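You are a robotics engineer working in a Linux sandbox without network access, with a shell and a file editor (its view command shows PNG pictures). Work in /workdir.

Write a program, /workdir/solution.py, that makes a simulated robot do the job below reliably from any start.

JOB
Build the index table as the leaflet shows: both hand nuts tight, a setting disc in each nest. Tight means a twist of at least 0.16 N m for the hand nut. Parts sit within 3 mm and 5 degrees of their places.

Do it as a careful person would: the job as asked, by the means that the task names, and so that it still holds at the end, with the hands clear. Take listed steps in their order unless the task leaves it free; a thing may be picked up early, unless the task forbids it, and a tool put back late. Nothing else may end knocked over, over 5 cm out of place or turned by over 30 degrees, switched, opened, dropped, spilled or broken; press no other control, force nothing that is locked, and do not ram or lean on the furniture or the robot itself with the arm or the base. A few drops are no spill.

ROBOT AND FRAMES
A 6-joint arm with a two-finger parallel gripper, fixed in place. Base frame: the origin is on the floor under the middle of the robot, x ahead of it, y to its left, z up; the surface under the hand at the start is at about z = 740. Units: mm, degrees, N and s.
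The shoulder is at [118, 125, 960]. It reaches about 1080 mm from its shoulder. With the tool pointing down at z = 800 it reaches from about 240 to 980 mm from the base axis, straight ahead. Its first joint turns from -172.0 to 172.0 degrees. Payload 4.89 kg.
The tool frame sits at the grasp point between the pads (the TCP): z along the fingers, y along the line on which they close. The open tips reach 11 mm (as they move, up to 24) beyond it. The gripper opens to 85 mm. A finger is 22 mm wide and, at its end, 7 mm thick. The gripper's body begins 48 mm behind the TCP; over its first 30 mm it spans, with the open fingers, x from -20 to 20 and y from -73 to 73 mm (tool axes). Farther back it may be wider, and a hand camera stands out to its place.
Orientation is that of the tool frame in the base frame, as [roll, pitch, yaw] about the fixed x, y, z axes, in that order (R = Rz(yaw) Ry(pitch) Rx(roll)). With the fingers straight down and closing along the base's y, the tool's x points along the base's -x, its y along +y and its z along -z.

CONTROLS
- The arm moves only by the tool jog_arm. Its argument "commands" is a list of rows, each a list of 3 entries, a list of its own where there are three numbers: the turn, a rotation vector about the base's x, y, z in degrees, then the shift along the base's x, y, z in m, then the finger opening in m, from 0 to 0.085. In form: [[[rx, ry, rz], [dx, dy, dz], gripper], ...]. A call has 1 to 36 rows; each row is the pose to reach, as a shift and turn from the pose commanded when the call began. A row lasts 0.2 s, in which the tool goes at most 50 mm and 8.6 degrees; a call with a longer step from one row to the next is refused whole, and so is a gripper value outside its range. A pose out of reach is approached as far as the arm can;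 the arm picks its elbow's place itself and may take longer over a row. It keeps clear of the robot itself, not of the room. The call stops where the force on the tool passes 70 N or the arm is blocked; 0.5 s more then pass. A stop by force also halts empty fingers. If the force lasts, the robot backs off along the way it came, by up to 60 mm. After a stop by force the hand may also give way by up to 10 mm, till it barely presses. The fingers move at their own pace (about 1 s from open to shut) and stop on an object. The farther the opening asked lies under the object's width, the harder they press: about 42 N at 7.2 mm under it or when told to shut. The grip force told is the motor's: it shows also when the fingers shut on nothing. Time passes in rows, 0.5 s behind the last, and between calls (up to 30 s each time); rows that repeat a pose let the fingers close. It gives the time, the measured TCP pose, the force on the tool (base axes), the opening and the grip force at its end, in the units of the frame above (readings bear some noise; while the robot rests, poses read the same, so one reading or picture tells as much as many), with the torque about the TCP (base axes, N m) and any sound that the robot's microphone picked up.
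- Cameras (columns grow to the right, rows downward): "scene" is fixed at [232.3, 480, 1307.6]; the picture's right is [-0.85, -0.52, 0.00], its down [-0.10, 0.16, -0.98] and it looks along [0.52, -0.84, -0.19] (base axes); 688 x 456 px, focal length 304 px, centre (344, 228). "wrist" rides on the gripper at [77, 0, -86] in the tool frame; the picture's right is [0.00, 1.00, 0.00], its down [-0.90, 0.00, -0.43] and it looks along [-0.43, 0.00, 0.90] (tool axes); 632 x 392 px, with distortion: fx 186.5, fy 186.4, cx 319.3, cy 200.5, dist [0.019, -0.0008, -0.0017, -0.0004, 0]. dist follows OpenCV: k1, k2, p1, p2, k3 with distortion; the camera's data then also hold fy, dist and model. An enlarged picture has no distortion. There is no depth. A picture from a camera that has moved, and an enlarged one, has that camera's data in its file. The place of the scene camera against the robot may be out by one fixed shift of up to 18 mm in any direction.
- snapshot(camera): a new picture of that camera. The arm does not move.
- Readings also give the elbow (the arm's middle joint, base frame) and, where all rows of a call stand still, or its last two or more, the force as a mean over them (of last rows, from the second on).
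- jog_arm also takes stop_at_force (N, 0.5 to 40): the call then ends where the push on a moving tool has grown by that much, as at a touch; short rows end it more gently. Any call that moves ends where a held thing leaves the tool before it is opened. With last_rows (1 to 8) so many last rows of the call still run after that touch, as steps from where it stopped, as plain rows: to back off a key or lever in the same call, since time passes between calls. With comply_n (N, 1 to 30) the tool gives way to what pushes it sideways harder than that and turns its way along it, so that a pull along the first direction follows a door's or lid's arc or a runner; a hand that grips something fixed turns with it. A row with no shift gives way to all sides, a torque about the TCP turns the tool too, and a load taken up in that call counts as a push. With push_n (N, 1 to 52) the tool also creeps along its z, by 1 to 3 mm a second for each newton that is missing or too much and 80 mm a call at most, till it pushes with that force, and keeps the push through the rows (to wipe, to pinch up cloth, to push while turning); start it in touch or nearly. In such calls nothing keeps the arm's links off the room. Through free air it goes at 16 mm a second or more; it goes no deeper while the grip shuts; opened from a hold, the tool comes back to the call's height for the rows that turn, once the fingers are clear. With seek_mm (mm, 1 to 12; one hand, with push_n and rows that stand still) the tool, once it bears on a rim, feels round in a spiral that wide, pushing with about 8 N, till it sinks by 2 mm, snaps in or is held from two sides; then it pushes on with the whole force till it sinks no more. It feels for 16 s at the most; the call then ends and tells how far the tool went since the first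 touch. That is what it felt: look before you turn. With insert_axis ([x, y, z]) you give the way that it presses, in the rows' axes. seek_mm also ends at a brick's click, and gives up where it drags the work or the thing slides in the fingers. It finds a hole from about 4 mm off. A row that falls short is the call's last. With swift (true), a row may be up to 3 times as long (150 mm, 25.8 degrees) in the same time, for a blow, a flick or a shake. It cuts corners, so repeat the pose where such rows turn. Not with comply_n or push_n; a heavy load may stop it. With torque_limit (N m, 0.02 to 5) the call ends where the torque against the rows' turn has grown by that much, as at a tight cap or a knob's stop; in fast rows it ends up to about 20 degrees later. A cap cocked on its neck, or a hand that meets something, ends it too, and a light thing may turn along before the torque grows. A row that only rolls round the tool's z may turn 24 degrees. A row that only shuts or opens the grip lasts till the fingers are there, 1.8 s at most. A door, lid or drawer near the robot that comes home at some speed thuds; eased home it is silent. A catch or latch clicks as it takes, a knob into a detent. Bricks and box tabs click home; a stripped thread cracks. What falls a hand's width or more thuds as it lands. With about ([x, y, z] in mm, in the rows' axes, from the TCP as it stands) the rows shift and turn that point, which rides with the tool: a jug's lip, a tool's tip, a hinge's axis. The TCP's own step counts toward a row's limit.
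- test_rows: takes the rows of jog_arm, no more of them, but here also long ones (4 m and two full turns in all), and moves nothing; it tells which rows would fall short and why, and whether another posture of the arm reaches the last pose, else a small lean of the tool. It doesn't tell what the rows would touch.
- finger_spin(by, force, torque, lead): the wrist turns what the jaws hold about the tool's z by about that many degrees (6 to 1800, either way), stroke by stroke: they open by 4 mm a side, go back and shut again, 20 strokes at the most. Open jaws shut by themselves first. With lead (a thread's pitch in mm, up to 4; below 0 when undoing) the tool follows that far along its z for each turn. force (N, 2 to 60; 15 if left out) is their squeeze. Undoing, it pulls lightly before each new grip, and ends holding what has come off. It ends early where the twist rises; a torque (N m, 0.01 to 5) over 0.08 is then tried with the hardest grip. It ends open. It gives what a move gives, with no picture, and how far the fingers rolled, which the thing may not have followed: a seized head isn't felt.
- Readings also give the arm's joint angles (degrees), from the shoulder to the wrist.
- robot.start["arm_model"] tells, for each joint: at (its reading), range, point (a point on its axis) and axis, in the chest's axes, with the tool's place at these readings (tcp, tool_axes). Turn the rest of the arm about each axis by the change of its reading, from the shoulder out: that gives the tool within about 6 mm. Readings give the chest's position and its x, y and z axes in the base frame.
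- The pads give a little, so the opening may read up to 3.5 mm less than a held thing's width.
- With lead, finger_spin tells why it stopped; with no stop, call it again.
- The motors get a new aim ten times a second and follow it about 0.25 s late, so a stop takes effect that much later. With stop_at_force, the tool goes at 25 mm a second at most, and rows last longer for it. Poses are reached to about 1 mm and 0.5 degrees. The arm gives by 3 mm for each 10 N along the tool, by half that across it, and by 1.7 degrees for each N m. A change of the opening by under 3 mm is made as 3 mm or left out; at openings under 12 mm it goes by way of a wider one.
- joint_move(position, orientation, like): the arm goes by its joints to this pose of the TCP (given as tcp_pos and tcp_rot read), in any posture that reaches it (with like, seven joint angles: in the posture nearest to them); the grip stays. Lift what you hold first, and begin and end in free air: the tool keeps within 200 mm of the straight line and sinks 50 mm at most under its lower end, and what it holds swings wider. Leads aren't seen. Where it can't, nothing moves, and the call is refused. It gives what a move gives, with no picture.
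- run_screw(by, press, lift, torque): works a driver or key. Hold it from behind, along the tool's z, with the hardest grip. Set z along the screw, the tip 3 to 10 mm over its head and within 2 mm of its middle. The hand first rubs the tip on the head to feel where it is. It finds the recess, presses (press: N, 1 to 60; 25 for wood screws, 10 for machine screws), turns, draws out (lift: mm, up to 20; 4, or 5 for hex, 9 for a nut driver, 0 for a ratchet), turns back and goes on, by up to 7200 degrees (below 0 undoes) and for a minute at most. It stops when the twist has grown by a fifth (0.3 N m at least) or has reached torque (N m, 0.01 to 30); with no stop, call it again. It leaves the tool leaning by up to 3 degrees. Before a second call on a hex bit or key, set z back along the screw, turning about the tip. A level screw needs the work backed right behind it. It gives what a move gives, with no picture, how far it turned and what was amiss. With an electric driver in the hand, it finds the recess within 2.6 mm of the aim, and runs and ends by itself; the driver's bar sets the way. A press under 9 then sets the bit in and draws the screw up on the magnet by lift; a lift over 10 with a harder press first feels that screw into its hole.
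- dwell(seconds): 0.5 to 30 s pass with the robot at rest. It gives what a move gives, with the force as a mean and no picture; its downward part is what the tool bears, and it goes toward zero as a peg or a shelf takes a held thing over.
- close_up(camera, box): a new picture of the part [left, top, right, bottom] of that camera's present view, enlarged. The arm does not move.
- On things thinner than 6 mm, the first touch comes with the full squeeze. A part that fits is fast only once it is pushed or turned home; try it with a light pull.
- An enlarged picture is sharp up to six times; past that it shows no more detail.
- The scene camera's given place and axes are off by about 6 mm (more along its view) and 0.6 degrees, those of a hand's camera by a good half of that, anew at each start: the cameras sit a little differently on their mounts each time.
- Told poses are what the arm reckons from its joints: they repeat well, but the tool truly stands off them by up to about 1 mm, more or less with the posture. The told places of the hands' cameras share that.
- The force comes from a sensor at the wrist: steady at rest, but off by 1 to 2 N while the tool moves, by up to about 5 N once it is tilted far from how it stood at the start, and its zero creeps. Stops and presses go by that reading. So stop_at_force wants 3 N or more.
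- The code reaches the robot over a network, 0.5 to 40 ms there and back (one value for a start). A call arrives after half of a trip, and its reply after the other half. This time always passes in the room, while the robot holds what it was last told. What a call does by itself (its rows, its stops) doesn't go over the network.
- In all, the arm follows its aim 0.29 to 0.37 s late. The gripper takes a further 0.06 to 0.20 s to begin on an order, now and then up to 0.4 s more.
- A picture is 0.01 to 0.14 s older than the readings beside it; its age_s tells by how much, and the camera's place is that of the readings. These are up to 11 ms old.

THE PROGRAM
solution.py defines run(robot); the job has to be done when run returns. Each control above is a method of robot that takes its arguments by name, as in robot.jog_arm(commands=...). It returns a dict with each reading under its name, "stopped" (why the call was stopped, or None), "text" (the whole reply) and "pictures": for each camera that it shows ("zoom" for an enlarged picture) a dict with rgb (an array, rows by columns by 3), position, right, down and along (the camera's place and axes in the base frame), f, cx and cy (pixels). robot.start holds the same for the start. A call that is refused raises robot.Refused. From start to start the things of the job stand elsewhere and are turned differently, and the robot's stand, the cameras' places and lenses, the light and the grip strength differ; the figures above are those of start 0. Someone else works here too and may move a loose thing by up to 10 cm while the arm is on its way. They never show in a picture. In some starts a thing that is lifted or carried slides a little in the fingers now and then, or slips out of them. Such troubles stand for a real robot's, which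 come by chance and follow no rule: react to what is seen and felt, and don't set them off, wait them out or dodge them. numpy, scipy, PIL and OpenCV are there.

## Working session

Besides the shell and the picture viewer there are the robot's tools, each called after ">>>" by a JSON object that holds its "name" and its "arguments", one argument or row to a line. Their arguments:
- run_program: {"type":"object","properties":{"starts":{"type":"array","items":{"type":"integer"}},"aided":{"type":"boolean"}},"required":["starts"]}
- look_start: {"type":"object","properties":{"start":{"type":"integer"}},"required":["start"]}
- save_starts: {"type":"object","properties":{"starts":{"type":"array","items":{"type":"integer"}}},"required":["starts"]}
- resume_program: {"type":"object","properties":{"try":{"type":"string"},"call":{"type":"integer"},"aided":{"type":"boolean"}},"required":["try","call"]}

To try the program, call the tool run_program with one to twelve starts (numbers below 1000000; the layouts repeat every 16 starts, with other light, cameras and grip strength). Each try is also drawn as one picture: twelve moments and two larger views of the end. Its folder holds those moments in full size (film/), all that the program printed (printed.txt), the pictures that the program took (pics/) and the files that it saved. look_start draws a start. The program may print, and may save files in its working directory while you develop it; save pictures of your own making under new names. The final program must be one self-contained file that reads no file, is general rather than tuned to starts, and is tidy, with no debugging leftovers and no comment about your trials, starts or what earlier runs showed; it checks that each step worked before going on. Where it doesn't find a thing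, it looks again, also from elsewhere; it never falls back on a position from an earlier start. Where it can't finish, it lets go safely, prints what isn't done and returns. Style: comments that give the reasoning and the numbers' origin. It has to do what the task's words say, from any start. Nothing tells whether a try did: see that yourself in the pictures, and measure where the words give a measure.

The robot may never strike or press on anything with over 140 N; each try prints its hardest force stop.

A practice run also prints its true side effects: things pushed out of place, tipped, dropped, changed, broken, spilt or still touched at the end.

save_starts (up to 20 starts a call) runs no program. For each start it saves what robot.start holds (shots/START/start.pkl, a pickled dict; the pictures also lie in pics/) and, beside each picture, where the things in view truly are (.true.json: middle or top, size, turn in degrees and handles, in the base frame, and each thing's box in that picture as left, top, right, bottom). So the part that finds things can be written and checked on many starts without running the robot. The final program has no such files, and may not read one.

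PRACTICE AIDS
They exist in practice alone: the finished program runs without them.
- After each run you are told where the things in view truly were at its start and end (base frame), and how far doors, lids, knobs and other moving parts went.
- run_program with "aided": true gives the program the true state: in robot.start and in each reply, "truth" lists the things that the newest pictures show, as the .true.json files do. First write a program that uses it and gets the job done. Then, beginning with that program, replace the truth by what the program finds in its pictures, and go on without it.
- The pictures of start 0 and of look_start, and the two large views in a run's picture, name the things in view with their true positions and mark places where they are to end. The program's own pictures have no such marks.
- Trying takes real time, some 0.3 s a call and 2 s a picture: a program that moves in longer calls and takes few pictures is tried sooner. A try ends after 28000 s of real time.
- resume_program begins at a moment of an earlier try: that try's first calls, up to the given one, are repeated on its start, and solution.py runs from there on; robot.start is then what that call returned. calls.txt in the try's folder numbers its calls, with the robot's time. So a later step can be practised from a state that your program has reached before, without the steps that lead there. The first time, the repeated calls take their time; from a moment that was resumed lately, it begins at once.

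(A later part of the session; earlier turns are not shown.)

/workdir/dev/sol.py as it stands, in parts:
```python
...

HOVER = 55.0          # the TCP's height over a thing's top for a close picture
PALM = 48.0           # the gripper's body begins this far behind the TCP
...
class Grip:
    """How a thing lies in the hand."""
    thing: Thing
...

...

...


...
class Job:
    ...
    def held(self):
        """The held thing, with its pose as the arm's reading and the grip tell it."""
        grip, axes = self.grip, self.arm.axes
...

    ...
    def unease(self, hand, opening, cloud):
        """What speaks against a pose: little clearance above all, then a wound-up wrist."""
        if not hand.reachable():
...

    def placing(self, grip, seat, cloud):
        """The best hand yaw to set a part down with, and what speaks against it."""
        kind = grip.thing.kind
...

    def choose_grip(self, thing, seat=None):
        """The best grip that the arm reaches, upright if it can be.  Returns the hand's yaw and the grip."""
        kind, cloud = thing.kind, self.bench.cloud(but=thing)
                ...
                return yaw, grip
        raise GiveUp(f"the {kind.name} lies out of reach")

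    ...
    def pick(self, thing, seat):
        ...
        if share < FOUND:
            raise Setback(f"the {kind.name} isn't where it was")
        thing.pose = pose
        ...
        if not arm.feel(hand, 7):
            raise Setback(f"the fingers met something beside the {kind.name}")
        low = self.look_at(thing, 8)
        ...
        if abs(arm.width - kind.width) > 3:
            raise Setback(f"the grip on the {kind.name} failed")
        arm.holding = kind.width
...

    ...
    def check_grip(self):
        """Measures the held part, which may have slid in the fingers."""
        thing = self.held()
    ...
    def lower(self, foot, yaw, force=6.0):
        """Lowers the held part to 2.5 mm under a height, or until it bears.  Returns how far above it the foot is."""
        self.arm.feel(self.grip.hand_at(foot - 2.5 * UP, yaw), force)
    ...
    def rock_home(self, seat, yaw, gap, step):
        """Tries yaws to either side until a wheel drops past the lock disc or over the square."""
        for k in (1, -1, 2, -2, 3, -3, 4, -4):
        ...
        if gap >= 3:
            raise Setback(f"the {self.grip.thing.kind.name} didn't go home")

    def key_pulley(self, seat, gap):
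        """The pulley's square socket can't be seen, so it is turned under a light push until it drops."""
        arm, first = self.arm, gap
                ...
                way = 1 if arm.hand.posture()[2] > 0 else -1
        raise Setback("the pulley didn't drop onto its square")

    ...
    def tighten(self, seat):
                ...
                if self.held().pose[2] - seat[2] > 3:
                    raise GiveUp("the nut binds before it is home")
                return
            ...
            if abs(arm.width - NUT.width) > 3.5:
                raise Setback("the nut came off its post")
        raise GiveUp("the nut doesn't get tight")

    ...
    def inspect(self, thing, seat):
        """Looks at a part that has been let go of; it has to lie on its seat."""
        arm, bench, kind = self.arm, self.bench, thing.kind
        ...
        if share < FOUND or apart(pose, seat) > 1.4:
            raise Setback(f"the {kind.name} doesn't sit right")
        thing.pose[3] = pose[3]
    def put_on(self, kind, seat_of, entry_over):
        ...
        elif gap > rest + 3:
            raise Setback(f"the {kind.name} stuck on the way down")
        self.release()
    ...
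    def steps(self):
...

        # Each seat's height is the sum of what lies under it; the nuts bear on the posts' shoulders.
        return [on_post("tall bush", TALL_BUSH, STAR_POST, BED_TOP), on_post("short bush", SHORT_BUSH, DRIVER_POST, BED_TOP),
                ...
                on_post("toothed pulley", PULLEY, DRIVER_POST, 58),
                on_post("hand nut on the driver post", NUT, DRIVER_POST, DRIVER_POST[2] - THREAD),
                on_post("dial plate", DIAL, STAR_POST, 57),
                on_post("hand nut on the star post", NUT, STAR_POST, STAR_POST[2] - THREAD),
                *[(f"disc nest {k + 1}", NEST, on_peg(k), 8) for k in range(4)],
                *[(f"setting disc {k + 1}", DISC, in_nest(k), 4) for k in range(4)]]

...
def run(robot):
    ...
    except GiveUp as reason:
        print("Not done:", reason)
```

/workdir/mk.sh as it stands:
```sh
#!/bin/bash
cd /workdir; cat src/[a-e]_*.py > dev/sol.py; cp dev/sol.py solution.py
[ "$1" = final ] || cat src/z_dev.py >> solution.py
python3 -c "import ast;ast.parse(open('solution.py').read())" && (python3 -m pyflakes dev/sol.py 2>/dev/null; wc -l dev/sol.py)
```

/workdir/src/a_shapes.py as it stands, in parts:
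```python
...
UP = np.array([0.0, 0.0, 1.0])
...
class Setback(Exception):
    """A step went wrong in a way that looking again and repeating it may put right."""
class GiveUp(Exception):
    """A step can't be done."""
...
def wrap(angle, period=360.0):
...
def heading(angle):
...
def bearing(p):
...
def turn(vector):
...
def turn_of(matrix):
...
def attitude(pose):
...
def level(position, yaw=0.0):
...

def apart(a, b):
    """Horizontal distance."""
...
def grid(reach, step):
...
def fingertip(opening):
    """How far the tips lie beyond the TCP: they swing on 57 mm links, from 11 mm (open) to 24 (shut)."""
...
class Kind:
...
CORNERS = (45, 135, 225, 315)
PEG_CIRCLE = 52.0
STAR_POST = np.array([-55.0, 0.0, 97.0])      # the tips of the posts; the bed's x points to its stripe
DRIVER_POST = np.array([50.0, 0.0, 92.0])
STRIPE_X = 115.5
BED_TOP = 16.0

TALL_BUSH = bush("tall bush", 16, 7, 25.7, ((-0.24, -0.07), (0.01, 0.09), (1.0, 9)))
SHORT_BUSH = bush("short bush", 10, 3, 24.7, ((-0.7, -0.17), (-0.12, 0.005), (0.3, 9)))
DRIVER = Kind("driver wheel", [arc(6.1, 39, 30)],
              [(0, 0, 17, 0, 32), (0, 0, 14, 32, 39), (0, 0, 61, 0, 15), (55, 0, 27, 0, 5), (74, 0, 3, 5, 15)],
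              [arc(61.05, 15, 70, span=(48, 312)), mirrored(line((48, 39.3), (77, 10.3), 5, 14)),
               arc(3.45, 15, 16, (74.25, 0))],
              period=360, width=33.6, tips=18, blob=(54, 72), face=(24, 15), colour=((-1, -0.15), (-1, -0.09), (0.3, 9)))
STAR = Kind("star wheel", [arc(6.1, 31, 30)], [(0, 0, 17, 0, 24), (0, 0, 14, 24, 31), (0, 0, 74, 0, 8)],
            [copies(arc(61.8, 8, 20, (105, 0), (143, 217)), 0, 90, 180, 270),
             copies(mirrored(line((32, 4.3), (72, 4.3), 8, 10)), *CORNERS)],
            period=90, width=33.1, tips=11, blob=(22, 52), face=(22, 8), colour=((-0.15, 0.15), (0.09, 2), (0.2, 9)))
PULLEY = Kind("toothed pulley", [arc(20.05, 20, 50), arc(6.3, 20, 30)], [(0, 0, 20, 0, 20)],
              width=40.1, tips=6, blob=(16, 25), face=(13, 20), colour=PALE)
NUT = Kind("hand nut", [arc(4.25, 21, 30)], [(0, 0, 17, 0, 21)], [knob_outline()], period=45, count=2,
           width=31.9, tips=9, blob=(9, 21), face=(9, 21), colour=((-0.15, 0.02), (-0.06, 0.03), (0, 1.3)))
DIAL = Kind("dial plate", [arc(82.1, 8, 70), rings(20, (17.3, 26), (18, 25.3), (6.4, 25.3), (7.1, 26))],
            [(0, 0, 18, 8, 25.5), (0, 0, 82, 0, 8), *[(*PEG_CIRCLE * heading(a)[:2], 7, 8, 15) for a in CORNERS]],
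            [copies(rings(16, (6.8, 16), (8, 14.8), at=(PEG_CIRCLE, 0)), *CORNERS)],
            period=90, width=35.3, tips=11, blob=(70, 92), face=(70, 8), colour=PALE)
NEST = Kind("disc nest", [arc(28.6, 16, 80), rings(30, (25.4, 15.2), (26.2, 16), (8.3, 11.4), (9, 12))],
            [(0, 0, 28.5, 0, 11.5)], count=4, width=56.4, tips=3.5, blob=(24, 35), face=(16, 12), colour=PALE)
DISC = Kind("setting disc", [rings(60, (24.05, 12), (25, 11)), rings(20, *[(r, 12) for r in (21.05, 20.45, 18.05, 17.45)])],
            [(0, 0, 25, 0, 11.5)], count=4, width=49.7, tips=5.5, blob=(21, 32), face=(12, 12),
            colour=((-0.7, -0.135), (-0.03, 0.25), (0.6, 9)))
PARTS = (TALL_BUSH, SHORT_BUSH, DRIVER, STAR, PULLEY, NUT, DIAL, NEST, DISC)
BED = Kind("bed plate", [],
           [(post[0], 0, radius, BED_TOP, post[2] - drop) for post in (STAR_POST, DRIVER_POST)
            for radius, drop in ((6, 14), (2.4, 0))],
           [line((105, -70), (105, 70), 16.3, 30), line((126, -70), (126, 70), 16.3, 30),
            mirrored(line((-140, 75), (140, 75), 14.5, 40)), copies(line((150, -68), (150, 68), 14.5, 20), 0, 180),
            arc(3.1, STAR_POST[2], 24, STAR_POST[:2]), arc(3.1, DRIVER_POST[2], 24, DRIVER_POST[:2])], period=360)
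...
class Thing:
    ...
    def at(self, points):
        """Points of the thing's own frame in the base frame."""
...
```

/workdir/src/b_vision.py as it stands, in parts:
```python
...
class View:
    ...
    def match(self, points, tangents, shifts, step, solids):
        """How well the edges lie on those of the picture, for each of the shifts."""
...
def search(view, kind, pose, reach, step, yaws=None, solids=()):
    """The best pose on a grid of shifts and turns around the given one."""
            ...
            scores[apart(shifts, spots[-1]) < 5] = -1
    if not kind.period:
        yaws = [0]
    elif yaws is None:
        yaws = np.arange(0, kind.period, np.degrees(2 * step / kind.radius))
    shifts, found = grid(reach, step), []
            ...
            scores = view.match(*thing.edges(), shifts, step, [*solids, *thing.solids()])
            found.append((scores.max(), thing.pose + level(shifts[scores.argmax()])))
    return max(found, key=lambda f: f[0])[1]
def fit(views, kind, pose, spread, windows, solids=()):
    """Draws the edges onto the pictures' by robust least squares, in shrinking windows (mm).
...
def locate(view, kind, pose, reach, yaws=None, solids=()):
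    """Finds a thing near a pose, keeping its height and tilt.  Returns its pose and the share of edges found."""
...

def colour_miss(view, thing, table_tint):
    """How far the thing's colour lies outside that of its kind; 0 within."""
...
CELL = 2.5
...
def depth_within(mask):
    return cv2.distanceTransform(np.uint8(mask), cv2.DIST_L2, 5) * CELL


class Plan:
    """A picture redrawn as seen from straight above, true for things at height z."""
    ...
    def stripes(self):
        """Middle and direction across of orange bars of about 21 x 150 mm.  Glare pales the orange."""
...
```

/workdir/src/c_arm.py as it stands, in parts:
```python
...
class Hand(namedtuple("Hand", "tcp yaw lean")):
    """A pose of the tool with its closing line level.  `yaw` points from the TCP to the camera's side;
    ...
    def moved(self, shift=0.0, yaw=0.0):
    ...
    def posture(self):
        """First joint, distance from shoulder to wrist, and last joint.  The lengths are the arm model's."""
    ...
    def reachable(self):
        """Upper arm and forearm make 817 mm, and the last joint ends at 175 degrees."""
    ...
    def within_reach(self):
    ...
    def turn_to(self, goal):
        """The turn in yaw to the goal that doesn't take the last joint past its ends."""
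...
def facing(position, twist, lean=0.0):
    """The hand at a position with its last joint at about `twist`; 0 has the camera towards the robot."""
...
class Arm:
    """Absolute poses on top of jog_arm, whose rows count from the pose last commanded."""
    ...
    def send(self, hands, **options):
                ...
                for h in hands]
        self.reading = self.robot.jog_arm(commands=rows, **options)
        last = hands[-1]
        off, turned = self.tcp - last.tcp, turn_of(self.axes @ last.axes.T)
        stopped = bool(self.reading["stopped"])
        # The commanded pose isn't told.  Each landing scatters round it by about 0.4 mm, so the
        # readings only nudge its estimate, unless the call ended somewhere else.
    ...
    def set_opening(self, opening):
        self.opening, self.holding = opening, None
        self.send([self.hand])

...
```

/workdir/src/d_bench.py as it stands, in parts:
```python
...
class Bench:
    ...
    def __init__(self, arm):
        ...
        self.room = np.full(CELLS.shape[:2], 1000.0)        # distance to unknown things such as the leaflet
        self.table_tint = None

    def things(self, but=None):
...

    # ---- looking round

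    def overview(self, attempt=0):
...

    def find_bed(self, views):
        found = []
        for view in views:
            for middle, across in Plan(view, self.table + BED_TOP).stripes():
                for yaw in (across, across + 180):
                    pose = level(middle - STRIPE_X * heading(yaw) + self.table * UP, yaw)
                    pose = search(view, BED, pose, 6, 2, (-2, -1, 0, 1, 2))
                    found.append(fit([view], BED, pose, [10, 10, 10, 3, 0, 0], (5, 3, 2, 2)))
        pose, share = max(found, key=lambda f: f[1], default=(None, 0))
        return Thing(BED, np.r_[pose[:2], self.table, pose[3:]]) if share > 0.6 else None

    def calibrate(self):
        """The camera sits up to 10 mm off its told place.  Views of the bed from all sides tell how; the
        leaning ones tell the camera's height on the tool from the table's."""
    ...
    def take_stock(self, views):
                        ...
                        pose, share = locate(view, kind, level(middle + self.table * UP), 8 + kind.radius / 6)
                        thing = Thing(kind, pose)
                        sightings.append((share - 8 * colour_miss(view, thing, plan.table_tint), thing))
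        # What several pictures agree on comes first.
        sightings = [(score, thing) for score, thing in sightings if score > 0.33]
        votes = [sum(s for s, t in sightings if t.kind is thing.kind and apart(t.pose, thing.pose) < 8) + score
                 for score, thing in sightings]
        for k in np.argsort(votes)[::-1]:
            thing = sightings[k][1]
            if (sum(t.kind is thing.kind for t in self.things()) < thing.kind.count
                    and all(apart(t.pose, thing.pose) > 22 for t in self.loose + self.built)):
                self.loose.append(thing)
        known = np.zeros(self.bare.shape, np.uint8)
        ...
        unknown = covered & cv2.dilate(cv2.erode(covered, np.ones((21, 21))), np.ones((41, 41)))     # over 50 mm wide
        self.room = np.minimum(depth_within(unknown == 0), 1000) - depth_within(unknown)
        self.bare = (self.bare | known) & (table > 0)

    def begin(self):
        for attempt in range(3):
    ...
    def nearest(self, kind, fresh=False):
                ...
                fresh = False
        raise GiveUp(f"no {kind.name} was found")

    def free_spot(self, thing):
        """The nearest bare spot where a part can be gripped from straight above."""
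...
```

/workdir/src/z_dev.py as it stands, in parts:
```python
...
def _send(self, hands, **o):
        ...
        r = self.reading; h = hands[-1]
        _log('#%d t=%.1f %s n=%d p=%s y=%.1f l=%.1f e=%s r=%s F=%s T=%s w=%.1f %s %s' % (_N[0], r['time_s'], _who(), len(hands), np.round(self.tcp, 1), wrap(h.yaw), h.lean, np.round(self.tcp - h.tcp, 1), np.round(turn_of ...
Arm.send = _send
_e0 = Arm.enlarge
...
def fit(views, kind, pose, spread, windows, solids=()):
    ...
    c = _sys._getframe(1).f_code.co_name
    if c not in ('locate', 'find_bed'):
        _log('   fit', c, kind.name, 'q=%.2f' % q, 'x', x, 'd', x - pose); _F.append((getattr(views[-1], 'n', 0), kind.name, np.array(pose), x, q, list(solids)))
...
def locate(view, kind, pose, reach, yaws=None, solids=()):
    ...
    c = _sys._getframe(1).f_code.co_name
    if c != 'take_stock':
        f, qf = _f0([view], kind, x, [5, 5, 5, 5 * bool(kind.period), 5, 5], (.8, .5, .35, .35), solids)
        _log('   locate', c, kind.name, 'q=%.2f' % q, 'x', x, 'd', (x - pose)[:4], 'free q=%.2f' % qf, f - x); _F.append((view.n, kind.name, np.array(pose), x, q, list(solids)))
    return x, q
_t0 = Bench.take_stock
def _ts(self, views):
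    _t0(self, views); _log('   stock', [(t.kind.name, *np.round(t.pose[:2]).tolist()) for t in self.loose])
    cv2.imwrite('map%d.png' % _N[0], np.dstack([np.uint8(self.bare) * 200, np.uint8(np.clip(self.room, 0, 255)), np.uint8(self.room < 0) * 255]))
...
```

```bash
cd /workdir; python3 - <<'E'
def sub(p, *pairs):
    s=open(p).read()
    for a,b in pairs:
        assert s.count(a)==1,(p,a[:60],s.count(a))
        s=s.replace(a,b)
    open(p,'w').write(s)

sub('src/b_vision.py',
('''    if not kind.period:
        yaws = [0]
    elif yaws is None:
''','''    loyalty = 0.004 * (yaws is not None)      # where the edges that tell the yaw are hidden, the given one stays
    if not kind.period:
        yaws = [0]
    elif yaws is None:
'''),
("found.append((scores.max(), thing.pose + level(shifts[scores.argmax()])))",
 "found.append((scores.max() - loyalty * abs(yaw), thing.pose + level(shifts[scores.argmax()])))"),
('''    return cv2.distanceTransform(np.uint8(mask), cv2.DIST_L2, 5) * CELL
''','''    return np.minimum(cv2.distanceTransform(np.uint8(mask), cv2.DIST_L2, 5), 400) * CELL
'''),
('''def colour_miss(view''','''def refine(views, kind, pose, solids=()):
    """Fits a thing's height and tilt as well."""
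    return fit(views, kind, pose, [5, 5, 5, 5 * bool(kind.period), 5, 5], (0.8, 0.5, 0.35, 0.35), solids)


def colour_miss(view'''))

sub('src/a_shapes.py',
('''def apart(a, b):''','''def tilt(pose):
    return np.hypot(pose[4], pose[5])


def apart(a, b):'''))

sub('src/c_arm.py',
('''        self.reading = self.robot.jog_arm(commands=rows, **options)
''','''        try:
            self.reading = self.robot.jog_arm(commands=rows, **options)
        except self.robot.Refused as refusal:
            raise Setback(f"a move was refused: {refusal}") from refusal
'''),
('''        self.opening, self.holding = opening, None
''','''        self.opening, self.holding = min(opening, 85.0), None
'''))

sub('src/d_bench.py',
('''        self.table_tint = None
''','''        self.refuted = []                                   # sightings that a close look didn't bear out
'''),
('''        sightings = [(score, thing) for score, thing in sightings if score > 0.33]
''','''        sightings = [(score, thing) for score, thing in sightings if score > 0.33
                     and not any(t.kind is thing.kind and apart(t.pose, thing.pose) < 4 and score < 0.6 for t in self.refuted)]
'''),
('''            if (sum(t.kind is thing.kind for t in self.things()) < thing.kind.count
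                    and all(apart(t.pose, thing.pose) > 22 for t in self.loose + self.built)):
''','''            if self.missing(thing.kind) and all(apart(t.pose, thing.pose) > 22 for t in self.loose + self.built):
'''),
("np.minimum(depth_within(unknown == 0), 1000) - depth_within(unknown)","depth_within(unknown == 0) - depth_within(unknown)"),
('''    # ---- looking round
''','''    def missing(self, kind):
        return sum(t.kind is kind for t in self.things()) < kind.count

    def assembly(self):
        """The bed with all that is built on it, as one thing."""
        bed, axes = self.bed.pose, attitude(self.bed.pose)
        parts = [Thing(t.kind, level((t.pose[:3] - bed[:3]) @ axes, t.pose[3] - bed[3])) for t in (self.bed, *self.built)]
        solids = [s for t in parts for s in t.solids()]
        return Thing(Kind("assembly", [], solids, [np.hstack(t.edges()) for t in parts], period=360), bed)

    def move_bed(self, pose):
        old = Thing(BED, self.bed.pose.copy())
        self.bed.pose[[0, 1, 3]] = pose[[0, 1, 3]]
        for thing in self.built:
            place = self.bed.at((thing.pose[:3] - old.pose[:3]) @ attitude(old.pose))
            thing.pose = level(place, thing.pose[3] + pose[3] - old.pose[3])

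    # ---- looking round
'''))
s=open('src/d_bench.py').read()
a=s.index("    def find_bed(self"); b=s.index("    def calibrate(self")
s=s[:a]+'''    def find_bed(self, views):
        """The bed's pose, found by its orange stripe, or None."""
        kind, found = self.assembly().kind if self.bed else BED, []
        for view in views:
            for middle, across in Plan(view, self.table + BED_TOP).stripes():
                for yaw in (across, across + 180):
                    pose = level(middle - STRIPE_X * heading(yaw) + self.table * UP, yaw)
                    pose = search(view, kind, pose, 6, 2, (-2, -1, 0, 1, 2))
                    found.append(fit([view], kind, pose, [10, 10, 10, 3, 0, 0], (5, 3, 2, 2)))
        pose, share = max(found, key=lambda f: f[1], default=(None, 0))
        return np.r_[pose[:2], self.table, pose[3:]] if share > 0.6 else None

'''+s[b:]
a=s.index("    def begin(self"); b=s.index("    def free_spot(self")
s=s[:a]+'''    def hunt(self, kind, around, seat):
        """Looks from three sides for a part that may lie at any height, on the bed or stuck over its seat."""
        arm, views = self.arm, []
        middle = np.r_[around[:2], self.table]
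        for twist in (-100, 0, 100):
            hand = facing(middle + 190 * UP, twist)
            self.travel(hand.moved(-15 * heading(hand.yaw)).within_reach(), floor=140)
            views.append(arm.look_at(middle + 40 * UP, 140))
        heights = np.arange(0, 100, 3)[:, None] * UP
        edges = Thing(kind, level(middle)).edges(slice(kind.n_centred))
        spots = []
        for shifts, n in (((grid(140, 2.5) + heights[:, None]).reshape(-1, 3), 10), (np.r_[(seat - middle[0:1])[:0], 0] * 0 + heights + np.r_[seat[:2] - middle[:2], 0], 1)):
            scores = sum(view.match(*edges, shifts, 2.5, ()) for view in views)
            for thing in self.things():
                if thing.kind is kind:
                    scores[np.linalg.norm(middle + shifts - thing.pose[:3], axis=1) < 9] = -9
            for _ in range(n):
                spots.append(shifts[scores.argmax()])
                scores[np.linalg.norm(shifts - spots[-1], axis=1) < 10] = -9
        found, solids = [], self.solids()
        for spot in spots:
            pose = search(views[1], kind, level(middle + spot), 2.4, 1.2)
            pose, _ = fit(views, kind, pose, [5, 5, 5, 5 * bool(kind.period), 15, 15], (3, 3, 2, 2, 1.2), solids)
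            pose, share = refine(views, kind, pose, solids)
            thing, table_tint = Thing(kind, pose), views[1].table_tint()
            if all(np.linalg.norm(pose[:3] - t.pose[:3]) > 6 for t in self.things() if t.kind is kind):
                found.append((share - 8 * min(colour_miss(view, thing, arm.table_tint) for view in views), thing))
        score, thing = max(found, key=lambda f: f[0], default=(0, None))
        if score > FOUND:
            self.loose.append(thing)

    def begin(self):
        """Finds the bed and all parts; one that isn't found would be an unknown obstacle, too."""
        views = []
        for attempt in range(3):
            views += self.overview(attempt)
            if not self.bed:
                pose = self.find_bed(views)
                self.bed = None if pose is None else Thing(BED, pose)
                if not (self.bed and self.calibrate()):
                    self.bed = None
                    continue
            self.take_stock(views)
            if not any(map(self.missing, PARTS)):
                break
        if not self.bed:
            raise GiveUp("the bed plate wasn't found")

    def look_again(self, kind, last_seen, seat):
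        """Looks round afresh, until all parts of a kind are accounted for."""
        for attempt in range(3):
            views = self.overview(attempt)
            pose = self.find_bed(views)
            if pose is not None and (apart(pose, self.bed.pose) > 3 or abs(wrap(pose[3] - self.bed.pose[3])) > 2):
                self.move_bed(pose)
            self.take_stock(views)
            for place in (last_seen, seat):
                if self.missing(kind):
                    self.hunt(kind, place, seat)
            if not self.missing(kind):
                return

'''+s[b:]
s=s.replace("(np.r_[(seat - middle[0:1])[:0], 0] * 0 + heights + np.r_[seat[:2] - middle[:2], 0], 1)","\n                          (heights + np.r_[seat[:2] - middle[:2], 0], 1)").replace("10), \n","10),\n")
s=s.replace("""            thing, table_tint = Thing(kind, pose), views[1].table_tint()
""","""            thing = Thing(kind, pose)
""").replace("colour_miss(view, thing, arm.table_tint) for view in views)","colour_miss(view, thing, table_tint) for view in views)")
s=s.replace("""        found, solids = [], self.solids()
""","""        found, solids = [], self.solids()
        table_tint = arm.enlarge([130, 0, 510, 235]).table_tint()
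""")
open('src/d_bench.py','w').write(s)
E
cat > src/e_job.py <<'E'
# ---------------------------------------------------------------------------- the steps

HOVER = 55.0          # the TCP's height over a thing's top for a close picture
PALM = 48.0           # the gripper's body begins this far behind the TCP
TIGHT = 0.225         # the 0.16 N m asked for, plus the thread's own friction and the sensor's noise

# `seat` gives the part's pose at the end; the top of what it goes onto stands `entry` higher.
Step = namedtuple("Step", "name kind seat entry")


@dataclass
class Grip:
    """How a thing lies in the hand."""
    thing: Thing
    offset: np.ndarray      # its foot in the tool frame
    spin: float             # its yaw less the hand's
    lean: float             # the hand's lean at which it is level

    def foot(self, hand):
        return hand.tcp + hand.axes @ self.offset

    def hand_at(self, foot, yaw):
        hand = Hand(foot, yaw, self.lean)
        return hand.moved(-hand.axes @ self.offset)


def planned_grip(thing, yaw, lean):
    kind = thing.kind
    if lean == 0:
        return Grip(thing, (kind.tips + fingertip(kind.width)) * UP, thing.pose[3] - yaw, 0.0)
    # Leaning, the tips' lower corner goes deepest; the pads touch the part 6 mm along the tips from it.
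    tips = (kind.tips if kind.width < kind.radius or kind is NUT else 2.5) + 6 * np.sin(np.radians(lean))
    offset = np.array([-5, 0, fingertip(kind.width)]) - tips * Hand(None, yaw, lean).axes[2]
    return Grip(thing, offset, thing.pose[3] - yaw, lean)


def jaws(kind, play):
    return min(85.0, kind.width + play)


class Job:
    def __init__(self, robot):
        self.arm = Arm(robot)
        self.bench = Bench(self.arm)
        self.grip = None
        self.shunned = []       # hand yaws at which the present part couldn't be gripped

    def built(self, kind):
        return [t for t in self.bench.built if t.kind is kind]

    def look_at(self, thing, margin):
        kind = thing.kind
        return self.arm.look_at(thing.at(0.6 * kind.height * UP), max(kind.radius, kind.height / 2 + 10) + margin)

    def held(self):
        """The held thing, with its pose as the arm's reading and the grip tell it."""
        grip, axes = self.grip, self.arm.axes
        turned = axes @ Hand(None, -grip.spin, grip.lean).axes.T
        yaw = bearing(turned[:, 0])
        grip.thing.pose = np.r_[self.arm.tcp + axes @ grip.offset, yaw, turn_of(turned @ turn(-yaw * UP))[:2]]
        return grip.thing

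    def note_grip(self, thing, pose):
        axes = self.arm.axes
        lean = np.degrees(np.arcsin(attitude(pose)[:, 2] @ axes[:, 0]))
        self.grip = Grip(thing, (pose[:3] - self.arm.tcp) @ axes, pose[3] - bearing(axes[:, 1]) - 90, lean)

    # ---- choosing how to hold a part

    def unease(self, hand, opening, cloud):
        """What speaks against a pose: little clearance above all, then a wound-up wrist."""
        if not hand.reachable():
            return np.inf
        gap = self.bench.clearance(hand, opening, cloud)
        return max(0, 25 - gap) + 5 * max(0, 6 - gap) + abs(hand.posture()[2]) / 40

    def placing(self, grip, seat, cloud):
        """The best hand yaw to set a part down with, and what speaks against it."""
        kind = grip.thing.kind
        period = kind.period if kind.period > 45 else 15        # nuts and round parts may sit at any yaw
        yaws = seat[3] - grip.spin + np.arange(0, 360, period)
        hands = [grip.hand_at(seat[:3], yaw) for yaw in yaws]
        costs = np.array([self.unease(hand, jaws(kind, 12), cloud) for hand in hands])
        if kind in (DRIVER, PULLEY):        # the camera has to see the driver's nose
            costs += np.abs(wrap(yaws - seat[3])) / 10
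        if kind is PULLEY:                  # the wrist needs a quarter turn in hand
            costs += [max(0, abs(hand.posture()[2]) - 110) / 2 for hand in hands]
        return yaws[costs.argmin()], costs.min()

    def choose_grip(self, thing, seat):
        """The best grip that the arm reaches, upright if it can be.  Returns the hand's yaw and the grip."""
        kind, cloud = thing.kind, self.bench.cloud(but=thing)
        # The pads lie best on two lobes of a nut.
        yaws = thing.pose[3] + 22.5 + np.arange(0, 360, 45 if kind is NUT else 7.5)
        for lean in (0, 10, 15, 20, 25, 30, 35, 40, 45):
            options = []
            for yaw in yaws:
                grip = planned_grip(thing, yaw, lean)
                hand = grip.hand_at(thing.pose[:3], yaw)
                if hand.moved((HOVER + 15) * UP).reachable():
                    cost = self.unease(hand, jaws(kind, 18), cloud) + abs(self.arm.hand.turn_to(hand)) / 200
                    cost += sum(max(0, 40 - abs(wrap(yaw - other, 180))) for other in self.shunned)
                    if kind.period > 45 and lean == 0:
                        cost += self.placing(grip, seat, cloud)[1]
                    options.append((cost, yaw, grip))
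            cost, yaw, grip = min(options, key=lambda o: o[0], default=(np.inf, 0, None))
            if cost < np.inf:
                return yaw, grip
        raise GiveUp(f"the {kind.name} lies out of reach")

    # ---- picking up and setting down

    def pick(self, thing, seat):
        arm, bench, kind = self.arm, self.bench, thing.kind
        yaw, grip = self.choose_grip(thing, seat)
        arm.opening = 85.0
        hand = grip.hand_at(thing.pose[:3], yaw)
        bench.travel(hand.moved((thing.pose[2] + kind.height + HOVER - hand.tcp[2]) * UP), floor=40)
        pose, share = locate(self.look_at(thing, 20), kind, thing.pose, 15, solids=bench.solids(but=thing))
        if share < FOUND:
            bench.refuted.append(thing)
            raise Setback(f"the {kind.name} isn't where it was")
        thing.pose = pose
        if kind.period:
            yaw += wrap(pose[3] - grip.spin - yaw, kind.period)
        hand = grip.hand_at(pose[:3], yaw)
        arm.opening = jaws(kind, 18)
        arm.move(hand.moved((kind.height - kind.tips + 12) * UP), step=15, rest=2)
        if not arm.feel(hand, 7):
            self.shunned.append(yaw)
            raise Setback(f"the fingers met something beside the {kind.name}")
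        thing.pose, share = locate(self.look_at(thing, 8), kind, pose, 4, [0], bench.solids(but=thing))
        if share < FOUND or apart(pose, thing.pose) > 3:
            self.shunned.append(yaw)
            raise Setback(f"the {kind.name} isn't between the fingers")
        arm.set_opening(0.0)
        if abs(arm.width - kind.width) > 3.5:
            self.shunned.append(yaw)
            raise Setback(f"the grip on the {kind.name} failed")
        arm.holding = kind.width
        self.note_grip(thing, thing.pose)
        self.grip.offset[1] = 0       # the fingers centre it

    def carry(self, foot, yaw):
        floor = 10 + max(t.kind.height for t in self.bench.loose)     # any of them may have been moved into the way
        self.bench.travel(self.grip.hand_at(foot, yaw), self.grip, floor)

    def withdraw(self, step):
        """Draws the held part straight up if it is on its post or peg.  Returns whether it came free."""
        seat, pose = step.seat(), self.held().pose
        rise = seat[2] + step.entry + 5 - pose[2]
        return apart(pose, seat) > 8 or rise < 1 or self.arm.feel(self.arm.hand.moved(rise * UP), 15)

    def release(self):
        thing, self.grip = self.held(), None
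        self.arm.set_opening(jaws(thing.kind, 12))
        return thing

    def set_down(self):
        """Sets the held part on the table, where it can be gripped upright."""
        arm, grip = self.arm, self.grip
        spot, cloud = self.bench.free_spot(self.held()), self.bench.cloud(but=grip.thing)
        grip.lean = max(grip.lean, -12)       # further back, the camera would meet the table
        hands = [grip.hand_at(spot, arm.hand.yaw + change) for change in range(-180, 180, 15)]
        yaw = min(hands, key=lambda h: self.unease(h, jaws(grip.thing.kind, 12), cloud) + abs(arm.hand.turn_to(h)) / 10).yaw
        self.carry(spot + 28 * UP, yaw)
        arm.feel(grip.hand_at(spot - 3 * UP, yaw), 5)
        thing = self.release()
        thing.pose = level(np.r_[thing.pose[:2], spot[2]], thing.pose[3])

    # ---- putting on

    def check_work(self):
        """Measures the bed anew, as tightening a nut or someone else may have moved it."""
        bench, work = self.bench, self.bench.assembly()
        view = self.arm.look_at(work.at(30 * UP), 150)
        pose, share = fit([view], work.kind, work.pose, [3, 3, 0, 1, 0, 0], (3, 2, 1.2, 0.8, 0.8), self.held().solids())
        if share < 0.3:
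            raise Setback("the bed isn't where it was")
        bench.move_bed(pose)

    def check_grip(self):
        """Measures the held part, which may have slid in the fingers."""
        thing = self.held()
        kind, view, yaws = thing.kind, self.look_at(thing, 12), np.arange(-14, 15, 2)
        pose, share = locate(view, kind, thing.pose, 4, yaws)
        free, _ = refine([view], kind, pose)
        # One picture tells the height less well than the grip did, so only a clear change is believed.
        if share < 0.55 or apart(pose, thing.pose) > 1.5 or abs(free[2] - pose[2]) > 1.3 or tilt(free - pose) > 1.5:
            tries = [locate(view, kind, thing.pose + level(drop * UP), 10, yaws) for drop in np.arange(-12, 5, 1.5)]
            pose, share = max((refine([view], kind, pose) for pose, _ in tries), key=lambda f: f[1])
            if tilt(pose - thing.pose) < 2.5:
                pose, share = locate(view, kind, np.r_[pose[:4], thing.pose[4:]], 1, [0])
        if share < FOUND + 0.1 or tilt(pose - thing.pose) > 0:
            raise Setback(f"the {kind.name} lies askew in the fingers")
        self.note_grip(thing, pose)

    def lower(self, foot, yaw):
        """Lowers the held part to 2.5 mm under a height, or until it bears.  Returns how far above it the foot is."""
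        self.arm.feel(self.grip.hand_at(foot - 2.5 * UP, yaw), 6)
        return self.held().pose[2] - foot[2]

    def thread_on(self, seat, entry, yaw, rest):
        """Lowers the held part to `rest` over its seat, and returns how far above the seat it came to bear.
        Where it catches on a rim or a post's shoulder it is tried a little to each side."""
        arm, grip = self.arm, self.grip
        gap = entry
        for shift in (0, *(1.3 * heading(yaw + np.array([0, 180, 90, 270]))), *(2.5 * heading(yaw + np.arange(0, 360, 60)))):
            arm.move(grip.hand_at(seat[:3] + shift + (gap + 3) * UP, yaw), step=15)
            gap = self.lower(seat[:3] + shift + rest * UP, yaw) + rest
            if gap < min(entry - 2, 12):        # squares, the lock disc and threads stop a part 7 to 10 mm short
                return gap
            arm.move(arm.hand.moved(3 * UP), rest=0)
        raise Setback(f"the {grip.thing.kind.name} didn't go on")

    def rock_home(self, seat, yaw, gap, step):
        """Tries yaws to either side until a wheel drops past the lock disc or over the square."""
        arm, off = self.arm, 0
        for k in (1, -1, 2, -2, 3, -3, 4, -4):
            if gap < 3:
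                break
            off = k * step
            arm.move(self.grip.hand_at(seat[:3] + (gap + 2) * UP, yaw + off), rest=0)
            gap = self.lower(seat[:3], yaw + off)
        if gap >= 3:
            raise Setback(f"the {self.grip.thing.kind.name} didn't go home")
        if off:
            arm.follow([arm.hand.moved(yaw=-off)], turn_step=0.4, torque_limit=0.15)

    def key_pulley(self, seat, gap):
        """The pulley's square socket can't be seen, so it is turned under a light push until it drops."""
        arm, first = self.arm, gap
        way = 1 if arm.hand.posture()[2] > 0 else -1
        for _ in range(24):
            if gap < 2.5:
                return
            if gap < first - 1.5:       # on the square's lead-in it takes the driver along, so it is rocked instead
                way = -way
            arm.follow([arm.hand.moved(yaw=7.5 * way)], turn_step=1.3, rest=0, push_n=4)
            gap = self.held().pose[2] - seat[2]
            if abs(arm.hand.posture()[2]) > 160:
                way = 1 if arm.hand.posture()[2] > 0 else -1
        raise Setback("the pulley didn't drop onto its square")

    def driver_error(self):
        """How far the driver's pin points beside the stripe, or None if it isn't seen."""
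        bench, driver = self.bench, self.built(DRIVER)[0]
        view = self.arm.look_at(driver.at(np.array([15, 0, 15])), 80)
        pose, share = locate(view, DRIVER, driver.pose, 0, None, bench.solids(but=driver))
        if share < FOUND:
            return None
        driver.pose[3] = pose[3]
        return wrap(pose[3] - bench.bed.pose[3])

    def aim_driver(self):
        """Turns the driver by the held pulley.  The square's play swallows the first two or three degrees."""
        for _ in range(7):
            self.held()
            error = self.driver_error()
            if error is None or abs(error) < 1.2:
                return
            self.arm.follow([self.arm.hand.moved(yaw=-np.clip(error, -60, 60))], turn_step=3)

    def tighten(self, seat):
        """Runs the nut down in strokes of whole lobes, so that each new grip finds the lobes as they were."""
        arm, zero = self.arm, 0.02
        arm.holding = None
        for _ in range(16):
            hand = arm.hand
            gap = self.held().pose[2] - seat[2]
            stroke = 45 * ((165 - hand.posture()[2]) // 45)
            # A torque stop comes a row late, so the last turns are slow.
            ran = arm.follow([hand.moved(yaw=-stroke)], turn_step=22.6 if gap > 3 else 11.3, rest=0, push_n=4, torque_limit=0.1)
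            if not ran and self.pull_tight(zero):
                if self.held().pose[2] - seat[2] > 3:
                    raise GiveUp("the nut binds before it is home")
                return
            arm.set_opening(jaws(NUT, 13))
            hand = arm.hand
            arm.follow([hand.moved(yaw=45 * ((165 + hand.posture()[2]) // 45))], turn_step=22.6, rest=0)
            zero += (arm.reading["wrist_torque"][2] - zero) / 3
            arm.set_opening(0.0)
            if abs(arm.width - NUT.width) > 3.5:
                raise Setback("the nut came off its post")
        raise Setback("the nut doesn't get tight")

    def pull_tight(self, zero):
        """Turns on in small steps, as far as the wrist goes, until two readings in a row show the twist."""
        arm, last = self.arm, 0.0
        for _ in range(20):
            if arm.hand.posture()[2] > 169:
                break
            arm.follow([arm.hand.moved(yaw=-1.5 if last > TIGHT else -3)], rest=2)
            twist = arm.reading["wrist_torque"][2] - zero
            if min(twist, last) > TIGHT:
                return True
            last = twist
        return False

    def inspect(self, thing, seat):
        """Looks at a part that has been let go of; it has to lie on its seat."""
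        arm, bench, kind = self.arm, self.bench, thing.kind
        height = max(seat[2] + kind.height + HOVER, bench.table + STAR_POST[2] + 40)
        arm.move(arm.hand.moved((height - arm.hand.tcp[2]) * UP), step=25, rest=0)
        arm.opening = 85.0
        arm.follow([arm.hand], rest=2)
        thing.pose = seat.copy()
        view, solids = self.look_at(thing, 10), bench.solids(but=thing)
        pose, share = locate(view, kind, seat, 5, None if kind is NUT else np.arange(-12, 13, 1.5), solids)
        pose, share = max((pose, share), refine([view], kind, pose, solids), key=lambda f: f[1])
        if share < FOUND or not sits(kind, pose, seat):
            raise Setback(f"the {kind.name} doesn't sit right")
        thing.pose[3] = pose[3]

    def put_on(self, thing, step):
        """Takes a part from wherever it lies to its seat."""
        arm, kind = self.arm, step.kind
        on_post = apart(thing.pose, step.seat()) < 3
        aslant = tilt(thing.pose) > 3 or (thing.pose[2] > self.bench.table + 3 and not on_post)
        self.pick(thing, step.seat())
        if not (kind is NUT and on_post):       # a nut may have caught its thread
            if not self.withdraw(step):
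                raise Setback(f"the {kind.name} is stuck on its post")
            if aslant or self.grip.lean > 5:
                self.set_down()
                self.pick(thing, step.seat())
            yaw, _ = self.placing(self.grip, step.seat(), self.bench.cloud(but=thing))
            self.carry(step.seat()[:3] + (step.entry + 14) * UP, yaw)
            self.check_work()
            self.check_grip()
            seat = step.seat()
            if kind.period > 45:
                yaw += wrap(seat[3] - self.grip.spin - yaw, kind.period)
            # The palm would meet the post before a bush is down, so the bush slides the last few mm.
            rest = max(0.0, step.entry + 5 - PALM - self.grip.offset[2])
            gap = self.thread_on(seat, step.entry, yaw, rest)
            if kind is PULLEY:
                self.key_pulley(seat, gap)
                self.aim_driver()
            elif kind in (STAR, DIAL):
                self.rock_home(seat, yaw, gap, 0.8 if kind is STAR else 1.5)
            elif kind is not NUT and gap > rest + 3:
                raise Setback(f"the {kind.name} stuck on the way down")
        if kind is NUT:
            self.tighten(step.seat())
        self.release()
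        self.inspect(thing, step.seat())

    def let_go(self, step):
        """After a setback: a held part goes back onto the table; empty fingers open and rise."""
        if self.arm.holding and self.withdraw(step):
            self.set_down()
        else:
            if self.grip:
                self.held()
            self.grip = None
            self.arm.set_opening(max(self.arm.width, jaws(step.kind, 14)))
        self.bench.rise()

    def do(self, step):
        """One step, with a fresh look round after each setback."""
        bench, kind = self.bench, step.kind
        self.shunned, thing, trouble = [], None, None
        for _ in range(8):
            try:
                if trouble:
                    self.let_go(step)
                if trouble or bench.missing(kind):
                    bench.look_again(kind, thing.pose if thing else step.seat(), step.seat())
                # What lies on the bed is in the way of the others, so it comes first.
                thing = min((t for t in bench.loose if t.kind is kind), default=None,
                            key=lambda t: apart(t.pose, bench.bed.pose) - 1000 * (t.pose[2] > bench.table + 3))
                if not thing:
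                    raise GiveUp(f"no {kind.name} was found")
                if kind is not NUT and sits(kind, thing.pose, step.seat()):
                    thing.pose = np.r_[step.seat()[:3], thing.pose[3], 0, 0]
                else:
                    self.put_on(thing, step)
                bench.loose.remove(thing)
                bench.built.append(thing)
                return
            except Setback as setback:
                trouble = str(setback)
                print(f"{step.name}: {trouble}")
        raise GiveUp(trouble)

    def steps(self):
        bed = self.bench.bed

        def on_post(name, kind, post, height):
            return Step(name, kind, lambda: level(bed.at(np.r_[post[:2], height]), bed.pose[3]), post[2] - height)

        def on_peg(k):
            return lambda: level(self.built(DIAL)[0].at(PEG_CIRCLE * heading(CORNERS[k]) + 8 * UP))

        def in_nest(k):
            return lambda: self.built(NEST)[k].pose + level(11.7 * UP)

        # Each seat's height is the sum of what lies under it; the nuts bear on the posts' shoulders.
        return [on_post("tall bush", TALL_BUSH, STAR_POST, 17), on_post("short bush", SHORT_BUSH, DRIVER_POST, 17),
                on_post("driver wheel", DRIVER, DRIVER_POST, 27), on_post("star wheel", STAR, STAR_POST, 33),
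                on_post("toothed pulley", PULLEY, DRIVER_POST, 58), on_post("hand nut on the driver post", NUT, DRIVER_POST, 78.5),
                on_post("dial plate", DIAL, STAR_POST, 57), on_post("hand nut on the star post", NUT, STAR_POST, 83.5),
                *[Step(f"disc nest {k + 1}", NEST, on_peg(k), 8) for k in range(4)],
                *[Step(f"setting disc {k + 1}", DISC, in_nest(k), 4.3) for k in range(4)]]

    def build(self):
        self.bench.begin()
        steps = self.steps()
        for k, step in enumerate(steps):
            try:
                self.do(step)
            except GiveUp as reason:
                print(f"Not done ({reason}):", ", ".join(s.name for s in steps[k:]))
                self.let_go(step)
                return
        self.bench.rise()
        print("All steps are done.")


def sits(kind, pose, seat):
    """Whether a measured pose is that of the seat, to half of what the task allows."""
    turned = abs(wrap(pose[3] - seat[3], kind.period)) if kind.period > 45 else 0
    return apart(pose, seat) < 1.8 and abs(pose[2] - seat[2]) < 2 and tilt(pose) < 3 and turned < (15 if kind is DRIVER else 3.5)


def run(robot):
    try:
        Job(robot).build()
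    except (GiveUp, Setback) as reason:
        print("Not done:", reason)
E
python3 - <<'E'
s=open('/workdir/src/z_dev.py').read()
s=s.replace("""[l for l in r['text'].split('\\n') if 'sound' in l.lower() or 'heard' in l.lower()] or ''""","""[l[:80] for l in r['text'].split('\\n') if any(w in l.lower() for w in ('sound', 'heard', 'thud', 'click', 'crack'))] or ''""")
s=s.replace("if c not in ('locate', 'find_bed'):","if c not in ('locate', 'find_bed', 'refine'):")
s=s.replace("""    if c != 'take_stock':
        f, qf = _f0([view], kind, x, [5, 5, 5, 5 * bool(kind.period), 5, 5], (.8, .5, .35, .35), solids)
        _log('   locate', c, kind.name, 'q=%.2f' % q, 'x', x, 'd', (x - pose)[:4], 'free q=%.2f' % qf, f - x); _F""","""    if c != 'take_stock' and reach != 10:
        _log('   locate', c, kind.name, 'q=%.2f' % q, 'x', x, 'd', (x - pose)[:4]); _F""")
s=s.replace("_t0 = Bench.take_stock","""_rf0 = refine
def refine(views, kind, pose, solids=()):
    x, q = _rf0(views, kind, pose, solids); c = _sys._getframe(1).f_code.co_name
    if c != '<genexpr>': _log('   refine', c, kind.name, 'q=%.2f' % q, 'x', x, 'd', x - pose)
    return x, q
_t0 = Bench.take_stock""")
s=s.replace("_log('   stock', [","_log('   stock missing', [k.name for k in PARTS if self.missing(k)], [")
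open('/workdir/src/z_dev.py','w').write(s)
E
./mk.sh; sed -n '/def hunt/,/def begin/p' src/d_bench.py
```

```text
1312 dev/sol.py
    def hunt(self, kind, around, seat):
        """Looks from three sides for a part that may lie at any height, on the bed or stuck over its seat."""
        arm, views = self.arm, []
        middle = np.r_[around[:2], self.table]
        for twist in (-100, 0, 100):
            hand = facing(middle + 190 * UP, twist)
            self.travel(hand.moved(-15 * heading(hand.yaw)).within_reach(), floor=140)
            views.append(arm.look_at(middle + 40 * UP, 140))
        heights = np.arange(0, 100, 3)[:, None] * UP
        edges = Thing(kind, level(middle)).edges(slice(kind.n_centred))
        spots = []
        for shifts, n in (((grid(140, 2.5) + heights[:, None]).reshape(-1, 3), 10),
                          (heights + np.r_[seat[:2] - middle[:2], 0], 1)):
            scores = sum(view.match(*edges, shifts, 2.5, ()) for view in views)
            for thing in self.things():
                if thing.kind is kind:
                    scores[np.linalg.norm(middle + shifts - thing.pose[:3], axis=1) < 9] = -9
            for _ in range(n):
                spots.append(shifts[scores.argmax()])
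                scores[np.linalg.norm(shifts - spots[-1], axis=1) < 10] = -9
        found, solids = [], self.solids()
        table_tint = arm.enlarge([130, 0, 510, 235]).table_tint()
        for spot in spots:
            pose = search(views[1], kind, level(middle + spot), 2.4, 1.2)
            pose, _ = fit(views, kind, pose, [5, 5, 5, 5 * bool(kind.period), 15, 15], (3, 3, 2, 2, 1.2), solids)
            pose, share = refine(views, kind, pose, solids)
            thing = Thing(kind, pose)
            if all(np.linalg.norm(pose[:3] - t.pose[:3]) > 6 for t in self.things() if t.kind is kind):
                found.append((share - 8 * min(colour_miss(view, thing, table_tint) for view in views), thing))
        score, thing = max(found, key=lambda f: f[0], default=(0, None))
        if score > FOUND:
            self.loose.append(thing)

    def begin(self):
```

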